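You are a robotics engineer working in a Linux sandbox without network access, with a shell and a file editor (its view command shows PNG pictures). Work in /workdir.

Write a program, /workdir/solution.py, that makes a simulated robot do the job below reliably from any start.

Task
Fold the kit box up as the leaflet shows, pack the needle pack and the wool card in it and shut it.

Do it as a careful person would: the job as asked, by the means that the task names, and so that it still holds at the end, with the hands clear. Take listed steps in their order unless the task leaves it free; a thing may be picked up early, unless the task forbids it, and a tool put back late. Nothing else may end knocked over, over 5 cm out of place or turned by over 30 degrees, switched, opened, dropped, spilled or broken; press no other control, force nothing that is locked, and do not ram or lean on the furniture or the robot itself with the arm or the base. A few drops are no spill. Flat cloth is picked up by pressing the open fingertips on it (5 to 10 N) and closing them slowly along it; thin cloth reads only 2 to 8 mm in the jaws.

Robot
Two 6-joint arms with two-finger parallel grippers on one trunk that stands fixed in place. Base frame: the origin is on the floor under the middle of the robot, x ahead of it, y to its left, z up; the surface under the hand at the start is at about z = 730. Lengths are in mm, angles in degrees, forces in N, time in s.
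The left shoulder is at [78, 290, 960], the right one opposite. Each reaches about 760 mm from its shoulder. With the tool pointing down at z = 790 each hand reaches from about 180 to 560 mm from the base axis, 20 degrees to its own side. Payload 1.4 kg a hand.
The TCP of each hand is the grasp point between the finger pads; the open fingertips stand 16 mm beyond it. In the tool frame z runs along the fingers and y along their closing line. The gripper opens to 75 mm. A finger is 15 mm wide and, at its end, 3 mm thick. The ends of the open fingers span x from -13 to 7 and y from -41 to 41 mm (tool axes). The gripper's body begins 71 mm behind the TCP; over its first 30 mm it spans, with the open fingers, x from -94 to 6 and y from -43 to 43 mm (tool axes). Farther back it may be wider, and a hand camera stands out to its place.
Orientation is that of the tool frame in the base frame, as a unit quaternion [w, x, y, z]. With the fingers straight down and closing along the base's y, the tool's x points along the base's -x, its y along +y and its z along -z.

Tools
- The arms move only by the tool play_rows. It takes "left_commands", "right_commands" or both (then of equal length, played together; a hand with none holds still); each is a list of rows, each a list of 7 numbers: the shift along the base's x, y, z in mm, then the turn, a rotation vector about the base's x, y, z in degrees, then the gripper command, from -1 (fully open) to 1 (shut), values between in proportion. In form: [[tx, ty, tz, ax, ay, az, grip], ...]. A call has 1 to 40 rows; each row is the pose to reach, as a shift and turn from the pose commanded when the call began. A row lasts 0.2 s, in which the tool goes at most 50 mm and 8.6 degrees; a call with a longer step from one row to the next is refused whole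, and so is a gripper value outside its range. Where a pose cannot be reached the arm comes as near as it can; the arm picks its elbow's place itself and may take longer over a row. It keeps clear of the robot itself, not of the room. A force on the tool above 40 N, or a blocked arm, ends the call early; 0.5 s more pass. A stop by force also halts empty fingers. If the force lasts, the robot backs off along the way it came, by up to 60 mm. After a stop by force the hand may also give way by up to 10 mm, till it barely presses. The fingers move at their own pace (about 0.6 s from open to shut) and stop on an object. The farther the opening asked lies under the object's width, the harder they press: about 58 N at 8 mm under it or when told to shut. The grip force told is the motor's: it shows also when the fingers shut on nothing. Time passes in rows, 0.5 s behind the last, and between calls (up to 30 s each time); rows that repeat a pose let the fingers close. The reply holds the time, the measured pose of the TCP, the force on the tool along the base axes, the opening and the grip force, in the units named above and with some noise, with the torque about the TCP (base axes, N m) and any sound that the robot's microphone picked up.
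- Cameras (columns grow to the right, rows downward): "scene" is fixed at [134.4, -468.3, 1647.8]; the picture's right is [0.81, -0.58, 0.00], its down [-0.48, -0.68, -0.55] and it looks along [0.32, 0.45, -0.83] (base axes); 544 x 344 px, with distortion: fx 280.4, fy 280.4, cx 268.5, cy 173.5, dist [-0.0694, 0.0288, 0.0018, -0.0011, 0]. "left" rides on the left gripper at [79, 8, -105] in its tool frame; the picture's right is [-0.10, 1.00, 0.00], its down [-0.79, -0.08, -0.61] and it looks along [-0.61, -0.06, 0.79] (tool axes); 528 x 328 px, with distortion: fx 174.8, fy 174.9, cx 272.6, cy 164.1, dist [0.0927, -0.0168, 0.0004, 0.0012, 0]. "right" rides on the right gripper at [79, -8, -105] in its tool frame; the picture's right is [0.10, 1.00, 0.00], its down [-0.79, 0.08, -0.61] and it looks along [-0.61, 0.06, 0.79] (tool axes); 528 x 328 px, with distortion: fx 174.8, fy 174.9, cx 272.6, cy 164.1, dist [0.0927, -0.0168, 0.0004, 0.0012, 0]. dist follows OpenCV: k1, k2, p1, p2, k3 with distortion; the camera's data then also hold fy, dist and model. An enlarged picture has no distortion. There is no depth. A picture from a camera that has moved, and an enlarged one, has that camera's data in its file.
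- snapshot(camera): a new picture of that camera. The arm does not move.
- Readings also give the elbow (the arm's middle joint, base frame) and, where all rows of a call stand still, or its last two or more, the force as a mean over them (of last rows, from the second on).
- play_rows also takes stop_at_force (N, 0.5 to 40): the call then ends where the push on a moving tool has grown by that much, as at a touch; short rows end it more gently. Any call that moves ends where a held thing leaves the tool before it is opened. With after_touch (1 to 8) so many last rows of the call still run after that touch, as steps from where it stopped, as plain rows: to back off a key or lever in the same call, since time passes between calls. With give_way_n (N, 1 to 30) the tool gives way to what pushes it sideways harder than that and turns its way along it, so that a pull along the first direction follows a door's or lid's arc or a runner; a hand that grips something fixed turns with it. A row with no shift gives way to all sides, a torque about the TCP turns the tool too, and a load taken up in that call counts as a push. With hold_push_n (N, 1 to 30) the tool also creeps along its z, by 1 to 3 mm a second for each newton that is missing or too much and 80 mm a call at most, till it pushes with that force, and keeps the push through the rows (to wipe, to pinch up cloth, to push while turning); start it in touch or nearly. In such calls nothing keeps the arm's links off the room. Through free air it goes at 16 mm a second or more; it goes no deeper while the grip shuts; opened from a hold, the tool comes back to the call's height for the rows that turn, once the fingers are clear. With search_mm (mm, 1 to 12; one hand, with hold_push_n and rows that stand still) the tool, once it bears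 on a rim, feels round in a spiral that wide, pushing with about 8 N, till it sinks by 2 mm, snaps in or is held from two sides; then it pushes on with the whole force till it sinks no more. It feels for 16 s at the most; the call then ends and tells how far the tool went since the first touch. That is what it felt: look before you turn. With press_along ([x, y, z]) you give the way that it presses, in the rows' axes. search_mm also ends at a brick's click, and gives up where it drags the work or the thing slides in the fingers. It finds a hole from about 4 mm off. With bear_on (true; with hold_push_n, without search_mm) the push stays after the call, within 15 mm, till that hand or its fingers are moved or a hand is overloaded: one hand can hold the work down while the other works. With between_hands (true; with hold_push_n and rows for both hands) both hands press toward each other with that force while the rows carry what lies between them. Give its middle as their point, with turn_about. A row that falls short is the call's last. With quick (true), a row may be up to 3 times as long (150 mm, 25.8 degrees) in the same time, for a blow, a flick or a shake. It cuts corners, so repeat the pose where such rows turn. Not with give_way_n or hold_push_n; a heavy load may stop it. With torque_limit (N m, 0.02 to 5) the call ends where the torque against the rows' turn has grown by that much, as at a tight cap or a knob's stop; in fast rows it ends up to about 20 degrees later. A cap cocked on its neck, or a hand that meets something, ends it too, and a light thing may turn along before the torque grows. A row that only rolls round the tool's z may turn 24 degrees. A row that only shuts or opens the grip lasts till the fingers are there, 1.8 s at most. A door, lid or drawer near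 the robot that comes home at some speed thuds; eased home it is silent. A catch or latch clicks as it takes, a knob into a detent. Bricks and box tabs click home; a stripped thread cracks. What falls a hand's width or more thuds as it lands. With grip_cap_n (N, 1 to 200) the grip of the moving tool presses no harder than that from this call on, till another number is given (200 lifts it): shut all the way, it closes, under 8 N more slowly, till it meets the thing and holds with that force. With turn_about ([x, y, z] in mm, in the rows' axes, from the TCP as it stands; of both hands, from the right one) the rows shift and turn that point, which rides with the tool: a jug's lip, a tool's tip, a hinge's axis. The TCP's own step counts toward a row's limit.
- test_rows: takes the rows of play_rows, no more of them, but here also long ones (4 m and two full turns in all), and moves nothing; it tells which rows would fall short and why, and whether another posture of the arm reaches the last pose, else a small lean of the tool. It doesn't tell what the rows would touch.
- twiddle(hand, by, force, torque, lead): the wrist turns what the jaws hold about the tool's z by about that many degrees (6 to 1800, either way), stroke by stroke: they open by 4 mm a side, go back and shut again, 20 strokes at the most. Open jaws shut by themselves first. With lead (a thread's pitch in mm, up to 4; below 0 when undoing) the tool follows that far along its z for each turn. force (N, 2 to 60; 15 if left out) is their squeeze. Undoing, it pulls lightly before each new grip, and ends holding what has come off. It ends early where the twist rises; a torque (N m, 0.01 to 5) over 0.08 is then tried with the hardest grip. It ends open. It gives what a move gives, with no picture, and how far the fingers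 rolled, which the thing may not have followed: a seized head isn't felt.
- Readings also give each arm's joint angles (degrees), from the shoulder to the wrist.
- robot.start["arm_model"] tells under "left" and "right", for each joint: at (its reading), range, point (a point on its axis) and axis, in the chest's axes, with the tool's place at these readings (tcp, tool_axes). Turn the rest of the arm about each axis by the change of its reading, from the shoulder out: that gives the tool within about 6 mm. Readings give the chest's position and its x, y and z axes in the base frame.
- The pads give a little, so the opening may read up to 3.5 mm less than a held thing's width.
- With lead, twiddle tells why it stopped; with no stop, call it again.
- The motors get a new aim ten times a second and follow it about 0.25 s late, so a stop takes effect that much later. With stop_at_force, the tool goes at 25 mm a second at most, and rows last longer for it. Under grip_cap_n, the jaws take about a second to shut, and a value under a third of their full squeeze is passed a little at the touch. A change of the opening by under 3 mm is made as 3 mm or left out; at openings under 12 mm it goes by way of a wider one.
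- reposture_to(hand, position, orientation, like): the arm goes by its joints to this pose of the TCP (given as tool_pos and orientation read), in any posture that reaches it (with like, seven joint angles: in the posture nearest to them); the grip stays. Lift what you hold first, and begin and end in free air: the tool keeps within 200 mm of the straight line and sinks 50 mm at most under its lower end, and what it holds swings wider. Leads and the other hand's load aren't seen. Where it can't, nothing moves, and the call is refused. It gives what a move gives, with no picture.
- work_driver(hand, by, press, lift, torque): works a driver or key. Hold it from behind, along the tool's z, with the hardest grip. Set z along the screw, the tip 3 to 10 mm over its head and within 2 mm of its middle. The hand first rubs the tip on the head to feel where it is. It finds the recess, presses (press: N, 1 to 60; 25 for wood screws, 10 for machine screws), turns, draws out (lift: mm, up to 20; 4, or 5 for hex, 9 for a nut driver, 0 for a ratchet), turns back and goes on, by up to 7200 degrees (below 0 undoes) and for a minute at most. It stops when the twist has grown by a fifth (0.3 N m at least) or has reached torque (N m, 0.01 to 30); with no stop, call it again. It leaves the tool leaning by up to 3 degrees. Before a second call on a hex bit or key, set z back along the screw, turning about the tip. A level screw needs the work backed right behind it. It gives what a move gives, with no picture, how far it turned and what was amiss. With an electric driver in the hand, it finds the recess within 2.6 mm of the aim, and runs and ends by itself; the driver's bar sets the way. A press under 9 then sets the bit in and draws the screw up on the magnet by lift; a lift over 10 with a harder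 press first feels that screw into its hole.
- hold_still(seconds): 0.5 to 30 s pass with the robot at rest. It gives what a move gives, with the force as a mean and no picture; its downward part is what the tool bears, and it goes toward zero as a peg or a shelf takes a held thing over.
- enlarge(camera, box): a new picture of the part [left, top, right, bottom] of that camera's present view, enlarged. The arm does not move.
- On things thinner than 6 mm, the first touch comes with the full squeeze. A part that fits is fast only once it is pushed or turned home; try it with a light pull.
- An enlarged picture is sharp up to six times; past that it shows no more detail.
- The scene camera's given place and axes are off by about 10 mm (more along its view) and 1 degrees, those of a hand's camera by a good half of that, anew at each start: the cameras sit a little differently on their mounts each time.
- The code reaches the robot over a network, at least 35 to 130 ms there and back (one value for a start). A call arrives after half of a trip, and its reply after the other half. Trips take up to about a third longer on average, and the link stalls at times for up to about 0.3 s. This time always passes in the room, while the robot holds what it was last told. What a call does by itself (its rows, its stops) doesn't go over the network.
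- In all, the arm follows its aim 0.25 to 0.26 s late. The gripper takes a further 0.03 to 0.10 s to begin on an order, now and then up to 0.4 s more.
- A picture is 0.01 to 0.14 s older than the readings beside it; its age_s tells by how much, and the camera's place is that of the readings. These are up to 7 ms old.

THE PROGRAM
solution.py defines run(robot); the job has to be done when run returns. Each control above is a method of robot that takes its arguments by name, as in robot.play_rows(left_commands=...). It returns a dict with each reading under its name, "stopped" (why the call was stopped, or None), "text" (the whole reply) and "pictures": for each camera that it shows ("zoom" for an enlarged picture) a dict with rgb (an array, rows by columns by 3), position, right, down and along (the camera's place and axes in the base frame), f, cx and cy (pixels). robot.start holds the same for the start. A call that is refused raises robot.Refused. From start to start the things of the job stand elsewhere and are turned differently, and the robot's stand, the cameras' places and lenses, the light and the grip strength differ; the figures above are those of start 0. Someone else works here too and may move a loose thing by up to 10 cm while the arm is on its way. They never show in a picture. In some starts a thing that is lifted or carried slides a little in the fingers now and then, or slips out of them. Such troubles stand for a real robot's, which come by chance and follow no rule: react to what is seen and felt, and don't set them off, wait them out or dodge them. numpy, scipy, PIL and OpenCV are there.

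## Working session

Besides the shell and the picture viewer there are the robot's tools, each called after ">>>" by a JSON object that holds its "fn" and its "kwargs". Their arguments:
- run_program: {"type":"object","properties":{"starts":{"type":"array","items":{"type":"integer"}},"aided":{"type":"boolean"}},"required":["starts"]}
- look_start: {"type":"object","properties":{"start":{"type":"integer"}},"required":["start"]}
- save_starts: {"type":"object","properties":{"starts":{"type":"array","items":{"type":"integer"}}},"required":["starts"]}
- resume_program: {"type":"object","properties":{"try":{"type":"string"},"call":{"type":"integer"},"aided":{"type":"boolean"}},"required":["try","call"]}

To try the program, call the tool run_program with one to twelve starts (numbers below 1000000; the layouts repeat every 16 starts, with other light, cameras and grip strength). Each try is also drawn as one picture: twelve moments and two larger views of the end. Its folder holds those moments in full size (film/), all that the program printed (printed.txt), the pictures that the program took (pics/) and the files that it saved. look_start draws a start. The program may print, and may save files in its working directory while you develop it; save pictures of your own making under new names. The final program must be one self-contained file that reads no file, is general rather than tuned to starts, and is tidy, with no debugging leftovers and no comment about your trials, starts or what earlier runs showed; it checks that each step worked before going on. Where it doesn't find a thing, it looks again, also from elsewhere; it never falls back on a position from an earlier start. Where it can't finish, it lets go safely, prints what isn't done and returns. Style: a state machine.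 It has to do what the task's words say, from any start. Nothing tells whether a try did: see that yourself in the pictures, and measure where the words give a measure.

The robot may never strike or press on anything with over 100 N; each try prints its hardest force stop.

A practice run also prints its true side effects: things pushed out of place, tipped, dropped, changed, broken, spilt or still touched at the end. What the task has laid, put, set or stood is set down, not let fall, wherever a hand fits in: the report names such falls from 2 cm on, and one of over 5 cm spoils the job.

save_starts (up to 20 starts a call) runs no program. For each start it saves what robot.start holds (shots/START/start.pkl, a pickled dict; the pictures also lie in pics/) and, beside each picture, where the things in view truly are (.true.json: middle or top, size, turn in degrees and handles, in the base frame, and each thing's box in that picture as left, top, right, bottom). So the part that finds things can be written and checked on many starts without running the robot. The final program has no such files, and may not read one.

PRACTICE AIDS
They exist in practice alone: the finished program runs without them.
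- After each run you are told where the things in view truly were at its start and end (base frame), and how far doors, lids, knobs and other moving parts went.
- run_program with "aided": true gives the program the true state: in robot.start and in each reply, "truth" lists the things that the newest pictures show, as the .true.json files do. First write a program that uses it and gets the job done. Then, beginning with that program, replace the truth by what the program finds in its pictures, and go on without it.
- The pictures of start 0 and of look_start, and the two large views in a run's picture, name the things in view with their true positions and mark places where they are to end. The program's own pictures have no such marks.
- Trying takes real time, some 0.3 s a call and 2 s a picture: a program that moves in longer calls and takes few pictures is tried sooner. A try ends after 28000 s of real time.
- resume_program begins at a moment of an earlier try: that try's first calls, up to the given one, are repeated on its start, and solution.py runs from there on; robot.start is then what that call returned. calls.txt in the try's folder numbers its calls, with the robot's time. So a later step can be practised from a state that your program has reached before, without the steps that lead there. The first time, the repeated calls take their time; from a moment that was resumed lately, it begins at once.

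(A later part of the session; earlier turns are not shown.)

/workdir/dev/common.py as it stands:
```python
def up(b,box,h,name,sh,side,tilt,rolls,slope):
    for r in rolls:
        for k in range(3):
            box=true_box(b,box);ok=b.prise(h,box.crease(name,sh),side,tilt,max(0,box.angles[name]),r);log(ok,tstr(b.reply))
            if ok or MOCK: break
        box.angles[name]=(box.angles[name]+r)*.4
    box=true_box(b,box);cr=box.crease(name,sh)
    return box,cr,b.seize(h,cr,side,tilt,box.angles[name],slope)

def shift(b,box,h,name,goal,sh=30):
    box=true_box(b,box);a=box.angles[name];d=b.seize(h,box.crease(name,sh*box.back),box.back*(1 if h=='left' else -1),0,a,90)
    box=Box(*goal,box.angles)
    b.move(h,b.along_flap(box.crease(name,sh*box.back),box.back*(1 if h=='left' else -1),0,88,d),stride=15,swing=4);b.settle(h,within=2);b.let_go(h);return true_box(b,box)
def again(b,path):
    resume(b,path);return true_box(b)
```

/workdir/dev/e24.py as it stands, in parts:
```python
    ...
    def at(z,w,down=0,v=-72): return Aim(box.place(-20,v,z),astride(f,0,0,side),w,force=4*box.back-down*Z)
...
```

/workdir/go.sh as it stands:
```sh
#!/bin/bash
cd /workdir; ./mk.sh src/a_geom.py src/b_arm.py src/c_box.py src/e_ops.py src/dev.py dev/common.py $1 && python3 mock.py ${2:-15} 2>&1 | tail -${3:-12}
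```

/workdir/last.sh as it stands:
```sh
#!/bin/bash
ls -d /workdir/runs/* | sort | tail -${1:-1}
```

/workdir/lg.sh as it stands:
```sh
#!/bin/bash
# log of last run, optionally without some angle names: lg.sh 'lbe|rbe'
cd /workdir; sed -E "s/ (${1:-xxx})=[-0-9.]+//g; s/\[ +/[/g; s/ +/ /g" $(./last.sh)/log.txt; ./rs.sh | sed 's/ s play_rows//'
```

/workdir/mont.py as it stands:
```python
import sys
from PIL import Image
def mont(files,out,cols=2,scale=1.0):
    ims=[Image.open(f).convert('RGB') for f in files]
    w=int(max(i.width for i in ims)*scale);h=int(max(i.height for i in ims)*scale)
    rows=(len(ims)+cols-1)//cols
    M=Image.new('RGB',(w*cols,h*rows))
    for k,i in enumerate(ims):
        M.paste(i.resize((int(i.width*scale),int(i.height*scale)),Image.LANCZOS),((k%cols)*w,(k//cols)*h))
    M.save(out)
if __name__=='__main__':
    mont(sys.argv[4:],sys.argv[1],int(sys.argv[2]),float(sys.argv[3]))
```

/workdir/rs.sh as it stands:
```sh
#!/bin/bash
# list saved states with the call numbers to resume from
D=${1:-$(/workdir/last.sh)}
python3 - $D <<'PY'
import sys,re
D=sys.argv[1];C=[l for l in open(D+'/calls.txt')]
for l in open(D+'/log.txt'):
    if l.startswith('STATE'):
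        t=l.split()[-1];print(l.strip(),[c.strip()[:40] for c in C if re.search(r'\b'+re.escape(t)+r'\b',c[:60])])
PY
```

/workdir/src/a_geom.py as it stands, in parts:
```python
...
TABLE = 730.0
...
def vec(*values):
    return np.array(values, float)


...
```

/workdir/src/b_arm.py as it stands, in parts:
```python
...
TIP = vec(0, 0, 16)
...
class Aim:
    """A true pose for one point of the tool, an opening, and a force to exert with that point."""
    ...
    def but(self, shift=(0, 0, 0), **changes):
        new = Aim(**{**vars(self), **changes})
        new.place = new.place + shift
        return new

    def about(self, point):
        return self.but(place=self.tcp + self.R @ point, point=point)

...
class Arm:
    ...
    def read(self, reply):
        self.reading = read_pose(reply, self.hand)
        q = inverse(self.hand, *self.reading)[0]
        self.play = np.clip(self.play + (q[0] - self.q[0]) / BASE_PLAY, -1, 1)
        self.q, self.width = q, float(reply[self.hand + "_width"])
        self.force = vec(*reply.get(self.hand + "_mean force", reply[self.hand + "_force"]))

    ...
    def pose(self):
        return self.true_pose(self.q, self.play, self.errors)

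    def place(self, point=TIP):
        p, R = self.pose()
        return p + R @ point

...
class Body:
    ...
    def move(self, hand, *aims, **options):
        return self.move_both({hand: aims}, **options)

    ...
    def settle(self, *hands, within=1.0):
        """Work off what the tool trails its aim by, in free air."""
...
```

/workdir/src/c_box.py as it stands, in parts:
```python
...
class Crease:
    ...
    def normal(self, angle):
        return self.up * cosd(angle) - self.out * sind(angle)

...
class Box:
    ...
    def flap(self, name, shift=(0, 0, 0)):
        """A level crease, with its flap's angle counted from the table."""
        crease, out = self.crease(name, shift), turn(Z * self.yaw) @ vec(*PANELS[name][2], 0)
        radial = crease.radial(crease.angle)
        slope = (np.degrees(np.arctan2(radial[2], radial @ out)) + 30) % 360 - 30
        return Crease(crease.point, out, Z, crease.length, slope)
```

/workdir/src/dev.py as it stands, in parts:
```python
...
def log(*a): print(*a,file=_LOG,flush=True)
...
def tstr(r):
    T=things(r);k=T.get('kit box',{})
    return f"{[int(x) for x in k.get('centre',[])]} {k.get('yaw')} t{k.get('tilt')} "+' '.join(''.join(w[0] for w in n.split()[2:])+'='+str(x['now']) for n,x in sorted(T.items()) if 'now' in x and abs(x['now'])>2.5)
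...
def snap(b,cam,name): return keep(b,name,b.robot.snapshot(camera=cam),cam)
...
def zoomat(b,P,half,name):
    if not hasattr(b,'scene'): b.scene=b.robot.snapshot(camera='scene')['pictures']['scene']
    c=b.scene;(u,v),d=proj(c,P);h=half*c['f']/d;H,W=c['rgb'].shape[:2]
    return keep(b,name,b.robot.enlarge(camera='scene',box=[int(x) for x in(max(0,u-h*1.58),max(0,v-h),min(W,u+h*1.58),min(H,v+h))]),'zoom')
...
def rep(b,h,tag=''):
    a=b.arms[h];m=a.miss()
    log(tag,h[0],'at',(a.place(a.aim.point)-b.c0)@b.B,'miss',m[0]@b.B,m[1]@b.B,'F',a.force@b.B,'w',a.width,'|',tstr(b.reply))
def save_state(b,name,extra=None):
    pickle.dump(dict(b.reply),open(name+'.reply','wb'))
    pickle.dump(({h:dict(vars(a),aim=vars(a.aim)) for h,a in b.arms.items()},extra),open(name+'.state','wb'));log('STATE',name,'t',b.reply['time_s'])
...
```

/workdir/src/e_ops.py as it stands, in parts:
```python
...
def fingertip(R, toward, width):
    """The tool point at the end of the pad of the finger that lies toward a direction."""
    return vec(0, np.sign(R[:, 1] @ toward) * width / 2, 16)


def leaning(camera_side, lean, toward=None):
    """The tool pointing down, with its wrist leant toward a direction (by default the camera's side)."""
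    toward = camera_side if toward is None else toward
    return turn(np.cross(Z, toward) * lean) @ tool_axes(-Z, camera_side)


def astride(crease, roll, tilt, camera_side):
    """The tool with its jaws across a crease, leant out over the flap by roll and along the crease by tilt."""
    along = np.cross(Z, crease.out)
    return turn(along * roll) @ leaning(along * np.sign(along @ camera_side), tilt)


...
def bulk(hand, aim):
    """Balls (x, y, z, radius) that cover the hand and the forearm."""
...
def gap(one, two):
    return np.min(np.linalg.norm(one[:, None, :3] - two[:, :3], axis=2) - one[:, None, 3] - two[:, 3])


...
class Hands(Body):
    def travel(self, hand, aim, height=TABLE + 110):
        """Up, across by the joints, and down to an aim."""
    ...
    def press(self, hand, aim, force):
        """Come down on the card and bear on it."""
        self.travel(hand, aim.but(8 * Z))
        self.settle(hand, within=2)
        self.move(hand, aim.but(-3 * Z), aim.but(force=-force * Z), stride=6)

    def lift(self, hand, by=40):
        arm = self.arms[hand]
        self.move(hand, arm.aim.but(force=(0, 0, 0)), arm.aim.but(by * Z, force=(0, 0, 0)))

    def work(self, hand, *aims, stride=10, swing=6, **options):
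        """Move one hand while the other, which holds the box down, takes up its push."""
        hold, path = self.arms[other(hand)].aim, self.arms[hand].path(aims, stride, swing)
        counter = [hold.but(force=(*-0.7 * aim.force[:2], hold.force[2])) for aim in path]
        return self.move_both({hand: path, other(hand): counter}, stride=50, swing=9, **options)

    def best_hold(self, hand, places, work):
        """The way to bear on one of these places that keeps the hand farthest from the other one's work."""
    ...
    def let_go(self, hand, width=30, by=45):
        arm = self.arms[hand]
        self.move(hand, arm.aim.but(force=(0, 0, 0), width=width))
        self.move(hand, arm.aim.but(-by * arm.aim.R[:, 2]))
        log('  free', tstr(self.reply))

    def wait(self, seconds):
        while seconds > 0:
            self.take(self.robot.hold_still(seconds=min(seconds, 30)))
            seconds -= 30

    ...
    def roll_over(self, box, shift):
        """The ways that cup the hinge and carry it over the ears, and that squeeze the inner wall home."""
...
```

```bash
cd /workdir && cat > dev/e25.py <<'E'
def run(robot):
    b=Hands(robot);box=again(b,'040_start15/ready')
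    h='right';o='left'
    R=leaning(-.5*box.away+.87*box.back,0)
    def top(v,z,H,D): return Aim(box.place(-25,v,z),R,0,force=H*box.back-D*Z)
    b.move(h,b.arms[h].aim.but(-25*box.back));b.travel(h,top(-145,66,0,0),TABLE+70);b.settle(h,within=1.5)
    b.work(h,top(-110,66,.5,0),top(-82,66,3,0));rep(b,h,'stop')
    for a in((-79,64,4,5),(-76,61,4,12),(-73,58,4,20),(-71,57,3,28)): b.work(h,top(*a));rep(b,h,'press')
    snap(b,'right','c0');b.lift(o,70);save_state(b,'topped')
    way=[]
    for total in(185,200,220,240,255,270,276):
        f=box.but({'front wall':90.5,'wall top':min(90,55+(total-185)*.5)}).flap('inner wall',25*box.away)
        R2=astride(f,-35,0,-box.away)
        way.append(Aim(f.at(total,36)-1.5*f.normal(total),R2,0,fingertip(R2,-box.back,6),min(4,(total-185)*.15)*f.normal(total)))
    log([round(gap(bulk(o,w),bulk(h,b.arms[h].aim))) for w in way])
    b.travel(o,way[0].but(25*Z),TABLE+85);b.settle(o,within=2)
    for w in way: b.move(o,w,stride=8);rep(b,o,'tuck')
    rep(b,h,'top');snap(b,'left','c1');save_state(b,'tucked')
    b.move(o,b.arms[o].aim.but(30*box.back+20*Z,force=(0,0,0)));b.lift(o,80);log(tstr(b.reply));b.lift(h,60);log(tstr(b.reply));zoomat(b,box.place(0,-60,30),100,'z0')
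E
./go.sh dev/e25.py 040_start15/ready; cat /tmp/mk/log.txt | grep '^\['
```

```text
call 7 line 749 arms gap -10
call 8 line 750 arms gap -25
call 12 line 751 arms gap -4
call 13 line 758 arms gap -23
call 19 line 759 arms gap -2
call 25 line 761 arms gap -20
mock ok 27 calls
[-1, 4, 10, 14, 15, 15, 14]
[365, 35, 731] 2.0 t0 fw=47.8 iw=25.6 lbe=79.6 lfe=84.7 ls=85.9 rbe=83.6 rfe=86.2 rs=89.1
[365, 35, 731] 2.0 t0 fw=47.8 iw=25.6 lbe=79.6 lfe=84.7 ls=85.9 rbe=83.6 rfe=86.2 rs=89.1
```

```bash
cd /workdir && python3 - <<'E'
s=open('dev/e25.py').read()
s=s.replace("b.move(h,b.arms[h].aim.but(-25*box.back));","b.move(h,b.arms[h].aim.but(-25*box.back));b.lift(o,70);b.press(o,b.best_hold(o,[box.place(x,45,3) for x in(0,10,20)],[top(-71,57,0,0)]),15);")
s=s.replace("astride(f,-35","astride(f,-40").replace("25*box.away)","35*box.away)").replace("way[0].but(25*Z),TABLE+85","way[0].but(15*Z),TABLE+70").replace("b.lift(o,70);save","b.move(o,b.arms[o].aim.but(force=(0,0,0)),b.arms[o].aim.but(70*Z+30*box.back,force=(0,0,0)));save").replace("b.lift(o,80)","b.move(o,b.arms[o].aim.but(50*box.back+60*Z))")
open('dev/e25.py','w').write(s)
E
./go.sh dev/e25.py 040_start15/ready; cat /tmp/mk/log.txt | grep -E '^(\[-?[0-9]+, -?[0-9]+, [0-9]+, |hold)'
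```

```text
call 21 line 758 arms gap -4
call 30 line 759 arms gap -1
call 33 line 761 arms gap -5
mock ok 35 calls
hold left 38 [20. 45.  3.] [-0.3 -0.4 -0.9]
[12, 17, 22, 25, 26, 25, 24]
```

>>> {"fn": "resume_program", "kwargs": {"try": "040_start15", "call": 266, "aided": true}}

```text
start 15: the program crashed; ended at 550 s after 21 calls; force stops 0; side effects: kit box roll is still touched; kit box inner is still touched; kit box right front ear is still touched; kit box right side is still touched; picture: runs/043_start15/film.png
truly, at the start (base frame, mm): kit box middle [443.0, 50.0, 731.0], turned -23.0 degrees; needle pack middle [490.0, -221.0, 740.0], turned -45.0 degrees; kit box inside top [443.0, 52.0, 733.0], turned -23.0 degrees; wool card middle [515.0, 435.0, 739.0], turned -1.0 degrees; kit box left back ear middle [379.0, 187.0, 731.0], turned to 0.0 degrees (shut 90.0, open 0.0); kit box left lid wing middle [427.0, 276.0, 731.0], turned to 0.0 degrees (shut 90.0, open 0.0); kit box back wall middle [482.0, 144.0, 731.0], turned to -0.0 degrees (shut 90.0, open 0.0); kit box left side middle [339.0, 93.0, 731.0], turned to -0.0 degrees (shut 90.0, open 0.0); kit box lid middle [520.0, 234.0, 731.0], turned to 0.0 degrees (shut 90.0, open 0.0); kit box left front ear middle [300.0, -1.0, 731.0], turned to -0.0 degrees (shut 90.0, open 0.0); kit box inner wall middle [381.0, -97.0, 731.0], turned to -0.0 degrees (shut 90.0, open 0.0); kit box wall top middle [392.0, -71.0, 731.0], turned to -0.0 degrees (shut 90.0, open 0.0); kit box front wall middle [403.0, -44.0, 731.0], turned to -0.0 degrees (shut 90.0, open 0.0); kit box lid flap middle [556.0, 319.0, 731.0], turned to 0.0 degrees (shut 90.0, open 0.0); kit box right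 back ear middle [585.0, 100.0, 731.0], turned to 0.0 degrees (shut 90.0, open 0.0); kit box right lid wing middle [615.0, 197.0, 731.0], turned to 0.0 degrees (shut 90.0, open 0.0)
truly, at the end (base frame, mm): kit box middle [365.0, 36.0, 731.0], turned 2.0 degrees; needle pack middle [489.0, -231.0, 740.0], turned -39.0 degrees; kit box inside top [365.0, 38.0, 733.0], turned 2.0 degrees; wool card middle [515.0, 435.0, 739.0], turned -1.0 degrees; kit box right front ear middle [426.0, -35.0, 758.0], turned to 90.0 degrees (shut 90.0, open 0.0); kit box inner wall middle [367.0, -28.0, 811.0], turned to 26.3 degrees (shut 90.0, open 0.0); kit box wall top middle [368.0, -40.0, 786.0], turned to 1.5 degrees (shut 90.0, open 0.0); kit box front wall middle [368.0, -40.0, 757.0], turned to 90.5 degrees (shut 90.0, open 0.0); kit box left front ear middle [309.0, -39.0, 759.0], turned to 90.1 degrees (shut 90.0, open 0.0); kit box right side middle [453.0, 39.0, 757.0], turned to 88.0 degrees (shut 90.0, open 0.0); kit box left side middle [277.0, 33.0, 757.0], turned to 85.9 degrees (shut 90.0, open 0.0); kit box right back ear middle [422.0, 114.0, 758.0], turned to 83.6 degrees (shut 90.0, open 0.0); kit box left back ear middle [303.0, 112.0, 759.0], turned to 79.6 degrees (shut 90.0, open 0.0); kit box back wall middle [362.0, 138.0, 732.0], turned to 0.0 degrees (shut 90.0, open 0.0); kit box lid middle [359.0, 235.0, 732.0], turned to -0.1 degrees (shut 90.0, open 0.0); kit box right lid wing middle [460.0, 242.0, 732.0], turned to 0.7 degrees (shut 90.0, open 0.0)
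truly, parts that move: kit box left back ear turns from 90 (shut) to 0 (open) degrees: 0 at the start, 0 to 79.6 on the way, 79.6 at the end; kit box left lid wing turns from 90 (shut) to 0 (open) degrees: 0 at the start, 0 to 0.2 on the way, 0.2 at the end; kit box back wall turns from 90 (shut) to 0 (open) degrees: -0 at the start, -0 to 0.1 on the way, 0 at the end; kit box left side turns from 90 (shut) to 0 (open) degrees: -0 at the start, -0 to 85.9 on the way, 85.9 at the end; kit box lid turns from 90 (shut) to 0 (open) degrees: 0 at the start, -0.1 to 0 on the way, -0.1 at the end; kit box left front ear turns from 90 (shut) to 0 (open) degrees: -0 at the start, -0 to 90.2 on the way, 90.1 at the end; kit box inner wall turns from 90 (shut) to 0 (open) degrees: -0 at the start, -0 to 32.4 on the way, 26.3 at the end; kit box wall top turns from 90 (shut) to 0 (open) degrees: -0 at the start, -0 to 6.7 on the way, 1.5 at the end
Traceback (most recent call last):
  File "solution.py", line 759, in run
    for w in way: b.move(o,w,stride=8);rep(b,o,'tuck')
                  ~~~~~~^^^^^^^^^^^^^^
  File "solution.py", line 259, in move
    return self.move_both({hand: aims}, **options)
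           ~~~~~~~~~~~~~~^^^^^^^^^^^^^^^^^^^^^^^^^
  File "solution.py", line 270, in move_both
    if not self.play({hand: [path[min(i, len(path) - 1)] for i in range(first, min(first + 20, count))]
           ~~~~~~~~~^^^^^^^^^^^^^^^^^^^^^^^^^^^^^^^^^^^^^^^^^^^^^^^^^^^^^^^^^^^^^^^^^^^^^^^^^^^^^^^^^^^
  File "solution.py", line 289, in play
    reply = self.take(self.robot.play_rows(**rows, **options))
  File "solution.py", line 681, in take
    if getattr(s,'strict',True) and 'approached as far' in r['text']: raise Trouble('short')
                                                                      ^^^^^^^^^^^^^^^^^^^^^^
<run_path>.Trouble: short
```

```bash
cd /workdir && ./lg.sh 'lbe|rbe|ls|rs'; d=$(./last.sh); python3 mont.py v/a.png 3 .9 $d/c?.png $d/z0.png
```

```text
hold left 38 [20. 45. 3.] [-0.3 -0.4 -0.9]
stop r at [-18.6 -73. 71.1] miss [-6.4 -9. -5.1] [-2.1 0.9 0. ] F [-0.6 -1.6 0.4] w 0.0 | [365, 35, 731] 2.0 t0 fw=90.3 iw=30.0 lfe=89.8 rfe=89.8 wt=3.4
press r at [-19.6 -76.8 62.5] miss [-5.4 -2.2 1.5] [-0.4 0.6 0.2] F [-0.6 -4.9 4.6] w 0.0 | [365, 35, 731] 2.0 t0 fw=90.5 iw=32.4 lfe=90.1 rfe=90.1 wt=6.7
press r at [-21.1 -80.5 56.9] miss [-3.9 4.5 4.1] [1. 0.1 0.3] F [-0.8 -6.3 11.8] w 0.0 | [365, 35, 731] 2.0 t0 fw=90.5 iw=26.3 lfe=90.2 rfe=90.1 wt=3.8
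press r at [-21.2 -81.6 55.5] miss [-3.8 8.6 2.5] [1.8 0.4 0.3] F [-1. -6.7 22.7] w 0.0 | [365, 35, 731] 2.0 t0 fw=90.5 iw=26.3 lfe=90.2 rfe=90.1 wt=3.7
press r at [-25. -84.7 49.7] miss [0. 13.7 7.3] [2.8 -0.5 0.3] F [0.6 -5.3 31.4] w 0.0 | [365, 35, 731] 2.0 t0 fw=90.5 iw=26.3 lfe=90.2 rfe=90.1
STATE topped t 536.9
[12, 17, 22, 25, 26, 25, 24]
tuck l at [32.8 -33. 54.8] miss [2.2 -1.3 0.1] [-0.1 -0.2 -0.1] F [0.2 -0.9 0.1] w 0.0 | [365, 36, 731] 2.0 t0 fw=90.5 iw=26.3 lfe=90.2 rfe=90.1
tuck l at [27.9 -31.2 37.1] miss [7.1 -4.2 7.7] [-1.1 -1.3 -0. ] F [-0.5 0.9 -0.5] w 0.0 | [365, 36, 731] 2.0 t0 fw=90.5 iw=26.3 lfe=90.2 rfe=90.1
tuck l at [29.1 -41. 25.9] miss [5.9 0.2 6.7] [-0.8 -0.3 0.3] F [-1.5 0.4 0.7] w 0.0 | [365, 36, 731] 2.0 t0 fw=90.5 iw=26.3 lfe=90.2 rfe=90.1
tuck l at [36.1 -56.5 24.9] miss [-1.1 6.7 -1.9] [0.7 0.7 0.7] F [-1.3 2.2 1.9] w 0.0 | [365, 36, 731] 2.0 t0 fw=90.5 iw=26.3 lfe=90.2 rfe=90.4
tuck l at [36.2 -69.9 25.9] miss [-1.2 11.6 -7.8] [1.8 1.5 0.9] F [-0.6 0.4 0.2] w 0.0 | [365, 36, 731] 2.0 t0 fw=90.5 iw=26.3 lfe=90.2 rfe=90.5
NOTE None ['left hand out of reach, approached as far as the arm can: row 2 (row 2: the arm would meet the other arm; short by 5.0 mm and 1.0 degrees)']
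STATE topped t 536.9 ['279 536.9']Traceback (most recent call last):
  File "/workdir/mont.py", line 12, in <module>
    mont(sys.argv[4:],sys.argv[1],int(sys.argv[2]),float(sys.argv[3]))
    ~~~~^^^^^^^^^^^^^^^^^^^^^^^^^^^^^^^^^^^^^^^^^^^^^^^^^^^^^^^^^^^^^^
  File "/workdir/mont.py", line 4, in mont
    ims=[Image.open(f).convert('RGB') for f in files]
         ~~~~~~~~~~^^^
    fp = builtins.open(filename, "rb")
FileNotFoundError: [Errno 2] No such file or directory: '/workdir/runs/043_start15/z0.png'
```

View /workdir/v/a.png

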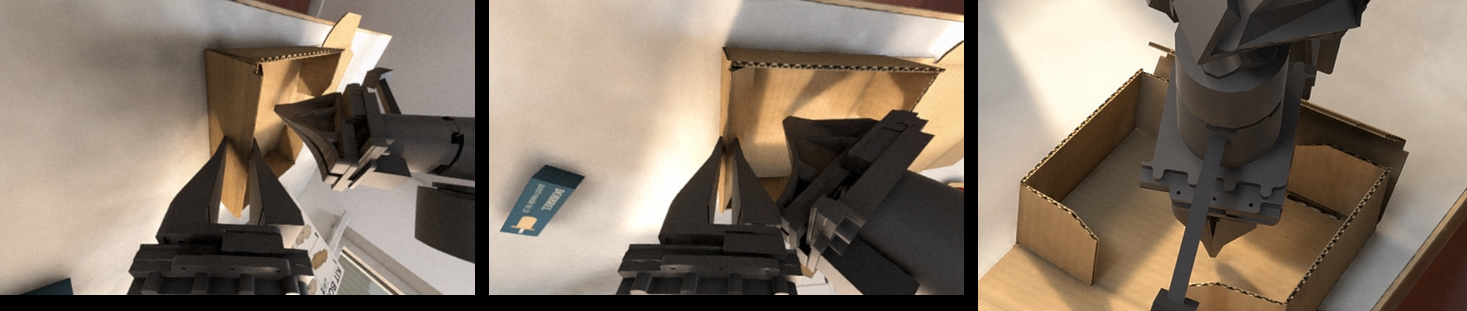

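```bash
cd /workdir && cat > dev/e26.py <<'E'
def run(robot):
    b=Hands(robot);box=again(b,'040_start15/squeezed')
    h='right';o='left';sh=-20*box.away;side=-box.away
    f=box.flap('front wall',sh)
    def at(z,w,down=0,H=4): return Aim(box.place(-20,-72,z),astride(f,0,0,side),w,force=H*box.back-down*Z)
    b.work(h,at(36,26),grip_cap_n=200)
    b.work(h,at(22,28));b.work(h,at(24,0,3),grip_cap_n=20);b.wait(1)
    b.work(h,at(24,0,3,0),grip_cap_n=200);b.wait(1);rep(b,h,'58N')
    b.move(o,b.arms[o].aim.but(force=(0,0,0)),b.arms[o].aim.but(70*Z+30*box.back,force=(0,0,0)),b.arms[o].aim.but(90*Z+150*box.back,force=(0,0,0)));rep(b,h,'alone');save_state(b,'clamped')
    z=b.arms[h].place()[2]-TABLE
    for phi in(0,8,14,20,26,32):
        b.move(h,Aim(box.place(-20,-72,42),astride(f,-phi,0,side),0,TIP-(42-z)*Z,force=-18*Z),swing=4);rep(b,h,f'roll{phi}')
    snap(b,'right','c0')
    b.move(h,at(z,0,10,0),swing=4);rep(b,h,'back');b.let_go(h,30,60);zoomat(b,box.place(0,-60,30),100,'z0')
E
./go.sh dev/e26.py 040_start15/squeezed
```

```text
call 5 line 751 arms gap 0
mock ok 14 calls
```

>>> {"fn": "resume_program", "kwargs": {"try": "040_start15", "call": 284, "aided": true}}

```text
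start 15: the program ran to its end; ended at 555 s after 19 calls; force stops 0; side effects: none; picture: runs/044_start15/film.png
truly, at the start (base frame, mm): kit box middle [443.0, 50.0, 731.0], turned -23.0 degrees; needle pack middle [490.0, -221.0, 740.0], turned -45.0 degrees; kit box inside top [443.0, 52.0, 733.0], turned -23.0 degrees; wool card middle [515.0, 435.0, 739.0], turned -1.0 degrees; kit box left back ear middle [379.0, 187.0, 731.0], turned to 0.0 degrees (shut 90.0, open 0.0); kit box left lid wing middle [427.0, 276.0, 731.0], turned to 0.0 degrees (shut 90.0, open 0.0); kit box back wall middle [482.0, 144.0, 731.0], turned to -0.0 degrees (shut 90.0, open 0.0); kit box left side middle [339.0, 93.0, 731.0], turned to -0.0 degrees (shut 90.0, open 0.0); kit box lid middle [520.0, 234.0, 731.0], turned to 0.0 degrees (shut 90.0, open 0.0); kit box left front ear middle [300.0, -1.0, 731.0], turned to -0.0 degrees (shut 90.0, open 0.0); kit box inner wall middle [381.0, -97.0, 731.0], turned to -0.0 degrees (shut 90.0, open 0.0); kit box wall top middle [392.0, -71.0, 731.0], turned to -0.0 degrees (shut 90.0, open 0.0); kit box front wall middle [403.0, -44.0, 731.0], turned to -0.0 degrees (shut 90.0, open 0.0); kit box lid flap middle [556.0, 319.0, 731.0], turned to 0.0 degrees (shut 90.0, open 0.0); kit box right back ear middle [585.0, 100.0, 731.0], turned to 0.0 degrees (shut 90.0, open 0.0); kit box right lid wing middle [615.0, 197.0, 731.0], turned to 0.0 degrees (shut 90.0, open 0.0)
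truly, at the end (base frame, mm): kit box middle [365.0, 45.0, 732.0], turned 2.0 degrees; needle pack middle [489.0, -231.0, 740.0], turned -39.0 degrees; kit box inside top [365.0, 47.0, 733.0], turned 2.0 degrees; wool card middle [515.0, 435.0, 739.0], turned -1.0 degrees; kit box inner wall middle [367.0, -40.0, 787.0], turned to 75.2 degrees (shut 90.0, open 0.0); kit box wall top middle [368.0, -63.0, 775.0], turned to 32.9 degrees (shut 90.0, open 0.0); kit box left front ear middle [309.0, -32.0, 758.0], turned to 85.8 degrees (shut 90.0, open 0.0); kit box front wall middle [368.0, -47.0, 752.0], turned to 52.2 degrees (shut 90.0, open 0.0); kit box right front ear middle [425.0, -28.0, 757.0], turned to 86.7 degrees (shut 90.0, open 0.0); kit box lid middle [360.0, 244.0, 731.0], turned to 0.0 degrees (shut 90.0, open 0.0); kit box left side middle [278.0, 43.0, 757.0], turned to 87.9 degrees (shut 90.0, open 0.0); kit box back wall middle [362.0, 147.0, 732.0], turned to -0.0 degrees (shut 90.0, open 0.0); kit box left back ear middle [304.0, 122.0, 758.0], turned to 79.5 degrees (shut 90.0, open 0.0); kit box left lid wing middle [258.0, 245.0, 732.0], turned to 0.2 degrees (shut 90.0, open 0.0); kit box right back ear middle [421.0, 123.0, 757.0], turned to 83.5 degrees (shut 90.0, open 0.0); kit box right side middle [452.0, 47.0, 757.0], turned to 89.2 degrees (shut 90.0, open 0.0)
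truly, parts that move: kit box left back ear turns from 90 (shut) to 0 (open) degrees: 0 at the start, 0 to 79.6 on the way, 79.5 at the end; kit box left lid wing turns from 90 (shut) to 0 (open) degrees: 0 at the start, 0 to 0.2 on the way, 0.2 at the end; kit box back wall turns from 90 (shut) to 0 (open) degrees: -0 at the start, -1 to 0.1 on the way, -0 at the end; kit box left side turns from 90 (shut) to 0 (open) degrees: -0 at the start, -0 to 88 on the way, 87.9 at the end; kit box lid turns from 90 (shut) to 0 (open) degrees: 0 at the start, -0.1 to 0 on the way, 0 at the end; kit box left front ear turns from 90 (shut) to 0 (open) degrees: -0 at the start, -0 to 90 on the way, 85.8 at the end; kit box inner wall turns from 90 (shut) to 0 (open) degrees: -0 at the start, -0 to 128.9 on the way, 75.2 at the end; kit box wall top turns from 90 (shut) to 0 (open) degrees: -0 at the start, -0 to 59.6 on the way, 32.9 at the end
```

```bash
cd /workdir && ./lg.sh 'lbe|rbe|ls|rs|lfe|rfe'; d=$(./last.sh); python3 mont.py v/a.png 3 .9 $d/c?.png $d/z0.png
```

```text
58N r at [-19.6 -72.9 32.4] miss [-0.4 0.9 -8.4] [0.2 0.6 0.1] F [-1.2 -1.4 4.8] w 8.6 | [365, 36, 731] 2.0 t0 fw=90.6 iw=124.2 wt=52.7
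alone r at [-19.6 -73.3 32. ] miss [-0.4 1.3 -8. ] [0.3 0.6 0.1] F [-0.6 -1.4 4.8] w 8.2 | [365, 36, 732] 2.0 t0 fw=90.6 iw=122.2 wt=56.6
STATE clamped t 543.6
roll0 r at [-19.5 -74.2 40.7] miss [-0.5 2.2 1.3] [0.7 0.6 0.1] F [-1. -0.2 17.3] w 8.2 | [365, 36, 732] 2.0 t0 fw=90.6 iw=121.6 wt=57.4
roll8 r at [-19.7 -73. 40. ] miss [-0.3 1. 2. ] [-1.4 -1. 0.5] F [-3. -4.3 18.9] w 9.2 | [365, 36, 731] 2.0 t0 fw=90.5 iw=120.3 wt=59.1
roll14 r at [-20.1 -72.5 39.7] miss [0.1 0.5 2.3] [-1.5 -1.7 0.7] F [-1.6 -5.7 19.4] w 11.2 | [365, 36, 731] 2.0 t0 fw=90.5 iw=119.9 wt=59.6
roll20 r at [-20.1 -72.2 39. ] miss [0.1 0.2 3. ] [-1.9 -1.7 0.8] F [-1.8 -5.5 19.9] w 13.5 | [365, 36, 731] 2.0 t0 fw=90.5 iw=119.9 wt=59.6
roll26 r at [-20.3 -71.5 38.2] miss [0.3 -0.5 3.8] [-2.2 -1.8 1.2] F [-3.4 -7.7 20.7] w 15.8 | [365, 36, 731] 2.0 t0 fw=90.5 iw=119.9 wt=59.6
roll32 r at [-20.4 -71.1 37.3] miss [0.4 -0.9 4.7] [-2.7 -2.4 1.7] F [-4.3 -9.7 20.8] w 18.2 | [365, 36, 731] 2.0 t0 fw=90.5 iw=119.9 wt=59.6
back r at [-19.9 -73.5 30.3] miss [-0.1 1.5 1.7] [0.2 -0.1 -0.1] F [2.2 0.7 10.3] w 8.2 | [365, 36, 732] 2.0 t1 fw=90.5 iw=121.2 wt=58.1
 free [365, 45, 732] 2.0 t0 fw=52.7 iw=76.4 wt=32.9
STATE clamped t 543.6 ['291 543.6']
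```

```bash
cd /workdir && cat > dev/e27.py <<'E'
PALM=vec(-94,0,-71)
def run(robot):
    b=Hands(robot);box=again(b,'040_start15/ready')
    h='right';o='left';sh=-55*box.away;side=-box.away
    rest=box.angles['front wall'];iw=box.angles['inner wall'];way=[]
    for front,total,push in((rest,rest+iw,0),(65,65+iw+5,1),(78,78+iw+12,2),(88,135,2.5),(88,150,2.5),(88,165,2.5),(88,180,2.5)):
        f=box.but({'front wall':front,'wall top':4,'inner wall':total-front-4}).flap('inner wall',sh)
        R=astride(f,40,0,side);way.append(Aim(f.at(total,33)-1.5*f.normal(total),R,46,fingertip(R,box.back,48),push*f.normal(total)))
    _,squeeze=b.roll_over(box,sh)
    def at(z,w,tilt,down=0,H=3,v=-72): return Aim(box.place(-55,v,z),astride(f,0,-tilt,side),w,force=H*box.back-down*Z)
    b.lift(o,70);b.press(o,b.best_hold(o,[box.place(x,50,3) for x in(-15,0,15)],way+[at(24,12,28)]),15)
    b.move(h,way[0].but(-15*box.back));b.settle(h,within=2)
    b.work(h,*way);rep(b,h,'carry')
    b.work(h,*squeeze[:3],stride=5,swing=4,grip_cap_n=20);rep(b,h,'squeeze')
    b.work(h,at(30,24,10,3,4,-67),at(26,20,20,3,3,-69));rep(b,h,'deep');save_state(b,'astride')
    b.work(h,at(24,20,28,0,2,-69));rep(b,h,'tilted');snap(b,'right','c0')
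    palm=at(24,20,29,0,0,-69).about(PALM)
    for d in(10,20,28): b.work(h,palm.but(force=-d*Z));rep(b,h,f'palm{d}')
    b.move(h,palm.but(-2*box.back,force=-28*Z,width=0),grip_cap_n=7);b.wait(1);rep(b,h,'7N')
    b.move(h,palm.but(-2*box.back,force=-28*Z,width=0),grip_cap_n=20);b.wait(1);rep(b,h,'20N');snap(b,'right','c1');zoomat(b,box.place(0,-60,30),100,'z1')
    b.move(h,at(26,0,20,0,0));b.let_go(h,30,60);zoomat(b,box.place(0,-60,30),100,'z0')
E
./go.sh dev/e27.py 040_start15/ready; grep hold /tmp/mk/log.txt
```

```text
call 15 line 757 arms gap -2
call 18 line 760 right low
call 20 line 761 right low
call 21 line 762 right low
call 22 line 763 right low
mock ok 24 calls
hold left 35 [-15.  50.   3.] [ 0.2 -0.5 -0.9]
```

>>> {"fn": "resume_program", "kwargs": {"try": "040_start15", "call": 266, "aided": true}}

```text
start 15: the program ran to its end; ended at 551 s after 31 calls; force stops 0; side effects: kit box inner is still touched; picture: runs/045_start15/film.png
truly, at the start (base frame, mm): kit box middle [443.0, 50.0, 731.0], turned -23.0 degrees; needle pack middle [490.0, -221.0, 740.0], turned -45.0 degrees; kit box inside top [443.0, 52.0, 733.0], turned -23.0 degrees; wool card middle [515.0, 435.0, 739.0], turned -1.0 degrees; kit box left back ear middle [379.0, 187.0, 731.0], turned to 0.0 degrees (shut 90.0, open 0.0); kit box left lid wing middle [427.0, 276.0, 731.0], turned to 0.0 degrees (shut 90.0, open 0.0); kit box back wall middle [482.0, 144.0, 731.0], turned to -0.0 degrees (shut 90.0, open 0.0); kit box left side middle [339.0, 93.0, 731.0], turned to -0.0 degrees (shut 90.0, open 0.0); kit box lid middle [520.0, 234.0, 731.0], turned to 0.0 degrees (shut 90.0, open 0.0); kit box left front ear middle [300.0, -1.0, 731.0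], turned to -0.0 degrees (shut 90.0, open 0.0); kit box inner wall middle [381.0, -97.0, 731.0], turned to -0.0 degrees (shut 90.0, open 0.0); kit box wall top middle [392.0, -71.0, 731.0], turned to -0.0 degrees (shut 90.0, open 0.0); kit box front wall middle [403.0, -44.0, 731.0], turned to -0.0 degrees (shut 90.0, open 0.0); kit box lid flap middle [556.0, 319.0, 731.0], turned to 0.0 degrees (shut 90.0, open 0.0); kit box right back ear middle [585.0, 100.0, 731.0], turned to 0.0 degrees (shut 90.0, open 0.0); kit box right lid wing middle [615.0, 197.0, 731.0], turned to 0.0 degrees (shut 90.0, open 0.0)
truly, at the end (base frame, mm): kit box middle [369.0, 37.0, 731.0], turned 2.0 degrees; needle pack middle [489.0, -231.0, 740.0], turned -39.0 degrees; kit box inside top [369.0, 39.0, 733.0], turned 2.0 degrees; wool card middle [515.0, 435.0, 739.0], turned -1.0 degrees; kit box inner wall middle [372.0, -42.0, 792.0], turned to 87.3 degrees (shut 90.0, open 0.0); kit box left back ear middle [307.0, 113.0, 758.0], turned to 79.6 degrees (shut 90.0, open 0.0); kit box back wall middle [365.0, 139.0, 731.0], turned to 0.0 degrees (shut 90.0, open 0.0); kit box wall top middle [373.0, -65.0, 780.0], turned to 10.7 degrees (shut 90.0, open 0.0); kit box left front ear middle [314.0, -40.0, 758.0], turned to 86.7 degrees (shut 90.0, open 0.0); kit box front wall middle [373.0, -52.0, 754.0], turned to 61.3 degrees (shut 90.0, open 0.0); kit box left side middle [282.0, 34.0, 757.0], turned to 87.7 degrees (shut 90.0, open 0.0); kit box right back ear middle [425.0, 116.0, 758.0], turned to 83.6 degrees (shut 90.0, open 0.0); kit box right front ear middle [430.0, -35.0, 758.0], turned to 87.3 degrees (shut 90.0, open 0.0); kit box right side middle [456.0, 41.0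, 757.0], turned to 88.8 degrees (shut 90.0, open 0.0); kit box lid middle [361.0, 236.0, 731.0], turned to -0.0 degrees (shut 90.0, open 0.0); kit box left lid wing middle [260.0, 236.0, 732.0], turned to 0.2 degrees (shut 90.0, open 0.0)
truly, parts that move: kit box left back ear turns from 90 (shut) to 0 (open) degrees: 0 at the start, 0 to 79.6 on the way, 79.6 at the end; kit box left lid wing turns from 90 (shut) to 0 (open) degrees: 0 at the start, 0 to 0.2 on the way, 0.2 at the end; kit box back wall turns from 90 (shut) to 0 (open) degrees: -0 at the start, -0 to 0.1 on the way, 0 at the end; kit box left side turns from 90 (shut) to 0 (open) degrees: -0 at the start, -0 to 87.7 on the way, 87.7 at the end; kit box lid turns from 90 (shut) to 0 (open) degrees: 0 at the start, -0.1 to 0 on the way, -0 at the end; kit box left front ear turns from 90 (shut) to 0 (open) degrees: -0 at the start, -0 to 90.1 on the way, 86.7 at the end; kit box inner wall turns from 90 (shut) to 0 (open) degrees: -0 at the start, -0 to 130.1 on the way, 87.3 at the end; kit box wall top turns from 90 (shut) to 0 (open) degrees: -0 at the start, -0 to 28.3 on the way, 10.7 at the end
```

```bash
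cd /workdir && ./lg.sh 'lbe|rbe|rs|rfe'; d=$(./last.sh); python3 mont.py v/a.png 2 1 $d/c?.png $d/z?.png
```

```text
hold left 35 [-15. 50. 3.] [0.2 -0.5 -0.9]
carry r at [-54.4 -44.9 66.7] miss [-0.6 -0.1 -5.7] [-1. 0.3 -0.3] F [-1.1 -1.8 6. ] w 46.5 | [365, 36, 731] 2.0 t0 fw=90.5 iw=59.3 lfe=90.1 ls=85.9 wt=13.6
squeeze r at [-54.5 -63.3 44.7] miss [-0.5 -6.9 -5.9] [-2.3 0.3 -0.3] F [-0.9 -4.5 4.9] w 23.8 | [365, 36, 731] 2.0 t0 fw=90.5 iw=106.3 lfe=90.1 ls=85.9 wt=10.7
NOTE stopped in row 2 (right hand): the held thing left the tool; the commanded pose is now the measured one []
deep r at [-53.4 -67.5 59.1] miss [0. 0. 0.] [0. 0. 0.] F [0.4 0.7 1. ] w 23.8 | [365, 36, 731] 2.0 t0 fw=90.3 iw=113.3 lfe=89.8 ls=85.9 wt=10.6
STATE astride t 535.9
NOTE stopped in row 3 (right hand): the held thing left the tool; the commanded pose is now the measured one []
tilted r at [-52.2 -67.7 60.6] miss [0. 0. 0.] [0. 0. 0.] F [1.5 -1.4 0.8] w 19.5 | [365, 36, 731] 2.0 t0 fw=90.4 iw=123.5 lfe=90.0 ls=85.9 wt=9.5
palm10 r at [65.8 -70.7 62.5] miss [3.5 1.7 -8. ] [-1.6 -2.6 1.9] F [-2.9 -2.1 15.7] w 20.1 | [365, 36, 731] 2.0 t0 fw=90.5 iw=128.9 lfe=89.9 ls=86.3 wt=16.1
palm20 r at [65.7 -71.4 61.1] miss [3.7 2.4 -6.5] [-1.3 -2.4 2. ] F [-0.2 -2. 25.7] w 20.1 | [365, 36, 731] 2.0 t0 fw=90.5 iw=128.9 lfe=89.9 ls=86.4 wt=16.6
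palm28 r at [63.1 -73.2 54.6] miss [6.3 4.2 -0. ] [-0.8 -3.3 2. ] F [4.8 2.3 33.7] w 20.1 | [365, 36, 731] 2.0 t0 fw=90.4 iw=128.9 lfe=89.9 ls=86.5 wt=16.8
NOTE stopped in row 1 (right hand): the arm was blocked; the commanded pose is now the measured one []
7N r at [-51.2 -66.4 54.2] miss [-0.1 -0.1 -0.1] [-0. 0. 0.] F [0.4 -0.3 3.4] w 19.8 | [365, 36, 731] 2.0 t0 fw=90.4 iw=129.0 lfe=89.9 ls=86.6 wt=16.4
NOTE stopped in row 6 (right hand): the arm was blocked; the commanded pose is now the measured one []
20N r at [-50.7 -68.2 54.3] miss [-0.4 0.1 -0.1] [0.1 0.1 -0. ] F [0.3 0.3 4.1] w 16.2 | [365, 36, 732] 2.0 t0 fw=90.5 iw=130.0 lfe=89.9 ls=87.2 wt=22.1
 free [369, 37, 731] 2.0 t0 fw=61.3 iw=87.3 lfe=86.7 ls=87.7 wt=10.7
STATE astride t 535.9 ['281 535.9']
```

View /workdir/v/a.png

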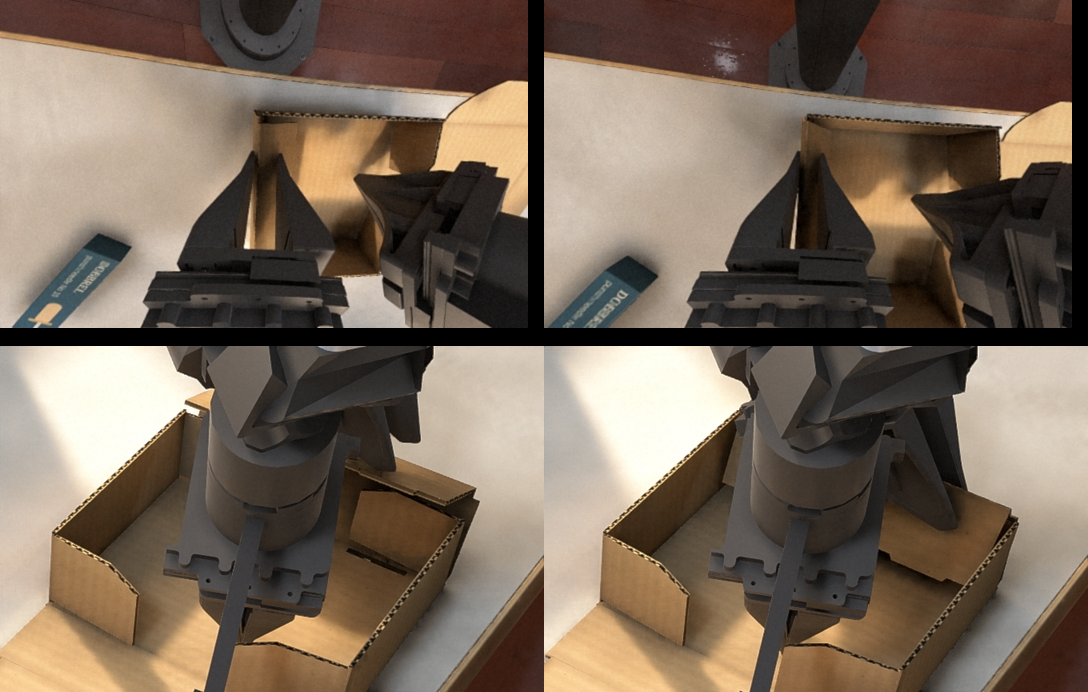

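```bash
cd /workdir && cat > dev/e28.py <<'E'
def run(robot):
    b=Hands(robot);box=again(b,'039_start15/squeezed')
    h='right';o='left';side=-box.away;a=b.arms[h]
    p,R=a.pose();here=Aim(a.place(),R,0);rep(b,h,'start')
    for d in(10,14,18,22,26):
        b.move(h,here.but(force=2*box.back-d*Z));b.wait(1);rep(b,h,f'D{d}')
    snap(b,'right','c0')
    b.move(o,b.arms[o].aim.but(force=(0,0,0)),b.arms[o].aim.but(70*Z+30*box.back,force=(0,0,0)));save_state(b,'topped')
    zoomat(b,box.place(0,-60,30),100,'z0')
E
./go.sh dev/e28.py 039_start15/squeezed
```

```text
call 6 line 750 arms gap -4
mock ok 6 calls
```

>>> {"fn": "resume_program", "kwargs": {"try": "039_start15", "call": 273, "aided": true}}

```text
start 15: the program ran to its end; ended at 540 s after 14 calls; force stops 0; side effects: kit box is still touched; kit box inner is still touched; picture: runs/046_start15/film.png
truly, at the start (base frame, mm): kit box middle [443.0, 50.0, 731.0], turned -23.0 degrees; needle pack middle [490.0, -221.0, 740.0], turned -45.0 degrees; kit box inside top [443.0, 52.0, 733.0], turned -23.0 degrees; wool card middle [515.0, 435.0, 739.0], turned -1.0 degrees; kit box left back ear middle [379.0, 187.0, 731.0], turned to 0.0 degrees (shut 90.0, open 0.0); kit box left lid wing middle [427.0, 276.0, 731.0], turned to 0.0 degrees (shut 90.0, open 0.0); kit box back wall middle [482.0, 144.0, 731.0], turned to -0.0 degrees (shut 90.0, open 0.0); kit box left side middle [339.0, 93.0, 731.0], turned to -0.0 degrees (shut 90.0, open 0.0); kit box lid middle [520.0, 234.0, 731.0], turned to 0.0 degrees (shut 90.0, open 0.0); kit box left front ear middle [300.0, -1.0, 731.0], turned to -0.0 degrees (shut 90.0, open 0.0); kit box inner wall middle [381.0, -97.0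, 731.0], turned to -0.0 degrees (shut 90.0, open 0.0); kit box wall top middle [392.0, -71.0, 731.0], turned to -0.0 degrees (shut 90.0, open 0.0); kit box front wall middle [403.0, -44.0, 731.0], turned to -0.0 degrees (shut 90.0, open 0.0); kit box lid flap middle [556.0, 319.0, 731.0], turned to 0.0 degrees (shut 90.0, open 0.0); kit box right back ear middle [585.0, 100.0, 731.0], turned to 0.0 degrees (shut 90.0, open 0.0); kit box right lid wing middle [615.0, 197.0, 731.0], turned to 0.0 degrees (shut 90.0, open 0.0)
truly, at the end (base frame, mm): kit box middle [360.0, -2.0, 731.0], turned 2.0 degrees; needle pack middle [489.0, -231.0, 740.0], turned -39.0 degrees; kit box inside top [360.0, 0.0, 733.0], turned 2.0 degrees; wool card middle [515.0, 435.0, 739.0], turned -1.0 degrees; kit box inner wall middle [362.0, -55.0, 770.0], turned to 47.3 degrees (shut 90.0, open 0.0); kit box front wall middle [363.0, -81.0, 757.0], turned to 85.2 degrees (shut 90.0, open 0.0); kit box left front ear middle [306.0, -78.0, 757.0], turned to 89.4 degrees (shut 90.0, open 0.0); kit box wall top middle [363.0, -79.0, 783.0], turned to 81.2 degrees (shut 90.0, open 0.0); kit box left side middle [274.0, -5.0, 757.0], turned to 90.2 degrees (shut 90.0, open 0.0); kit box right back ear middle [415.0, 76.0, 757.0], turned to 83.5 degrees (shut 90.0, open 0.0); kit box back wall middle [356.0, 100.0, 731.0], turned to 0.0 degrees (shut 90.0, open 0.0); kit box left back ear middle [299.0, 74.0, 757.0], turned to 79.6 degrees (shut 90.0, open 0.0); kit box right side middle [446.0, 1.0, 757.0], turned to 90.2 degrees (shut 90.0, open 0.0); kit box lid middle [353.0, 197.0, 731.0], turned to -0.0 degrees (shut 90.0, open 0.0); kit box right lid wing middle [454.0, 204.0, 732.0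], turned to 0.7 degrees (shut 90.0, open 0.0); kit box left lid wing middle [251.0, 197.0, 732.0], turned to 0.2 degrees (shut 90.0, open 0.0)
truly, parts that move: kit box left back ear turns from 90 (shut) to 0 (open) degrees: 0 at the start, 0 to 79.6 on the way, 79.6 at the end; kit box left lid wing turns from 90 (shut) to 0 (open) degrees: 0 at the start, 0 to 0.2 on the way, 0.2 at the end; kit box back wall turns from 90 (shut) to 0 (open) degrees: -0 at the start, -0 to 0.1 on the way, 0 at the end; kit box left side turns from 90 (shut) to 0 (open) degrees: -0 at the start, -0 to 90.2 on the way, 90.2 at the end; kit box lid turns from 90 (shut) to 0 (open) degrees: 0 at the start, -0.1 to 0 on the way, -0 at the end; kit box left front ear turns from 90 (shut) to 0 (open) degrees: -0 at the start, -0 to 107.6 on the way, 89.4 at the end; kit box inner wall turns from 90 (shut) to 0 (open) degrees: -0 at the start, -0 to 62.8 on the way, 47.3 at the end; kit box wall top turns from 90 (shut) to 0 (open) degrees: -0 at the start, -0 to 97 on the way, 81.2 at the end
```

```bash
cd /workdir && ./lg.sh 'lbe|rbe'; d=$(./last.sh); python3 mont.py v/a.png 2 1 $d/c?.png $d/z?.png
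```

```text
start r at [-17.1 -64.3 55.3] miss [0.3 -17.6 -21.3] [-3.8 -0.5 -0. ] F [-0.5 -5.4 10.9] w 0.0 | [363, 41, 731] 1.0 t0 fw=91.1 iw=30.0 lfe=101.2 ls=85.2 rfe=105.5 rs=88.2 wt=59.4
D10 r at [-17.5 -65.3 55.4] miss [0.3 1. -0.1] [0.2 0. -0. ] F [-0.4 -3.1 11. ] w 0.0 | [363, 41, 731] 1.0 t0 fw=90.9 iw=30.0 lfe=97.1 ls=85.2 rfe=99.9 rs=88.3 wt=59.4
D14 r at [-17.6 -66. 54.5] miss [0.4 1.7 0.8] [0.3 0.1 -0. ] F [-0.6 -2.5 13.3] w 0.0 | [363, 41, 731] 1.0 t0 fw=90.8 iw=30.0 lfe=95.5 ls=85.3 rfe=97.3 rs=88.3 wt=59.9
D18 r at [-17.3 -66. 52.8] miss [0.2 1.8 2.5] [0.5 0.1 -0.1] F [-0.9 -2.3 16.1] w 0.0 | [363, 41, 731] 1.0 t0 fw=90.7 iw=30.0 lfe=96.3 ls=86.1 rfe=96.2 rs=88.3 wt=68.6
D22 r at [-15.8 -55. 18.3] miss [-1.3 -9.3 37. ] [-0.6 0.9 0. ] F [-0.6 0.1 13. ] w 0.0 | [363, 40, 731] 1.0 t0 fw=88.7 iw=58.0 lfe=89.5 ls=90.2 rfe=89.5 rs=90.2 wt=97.0
D26 r at [-16.3 -55.5 10.2] miss [-0.8 -8.8 45.1] [-0.5 1.2 0.1] F [0. 2.9 4.7] w 0.0 | [363, 40, 731] 1.0 t0 fw=88.8 iw=62.8 lfe=89.6 ls=90.2 rfe=89.6 rs=90.2 wt=96.7
STATE topped t 540.1
STATE topped t 540.1 ['285 540.1']
```

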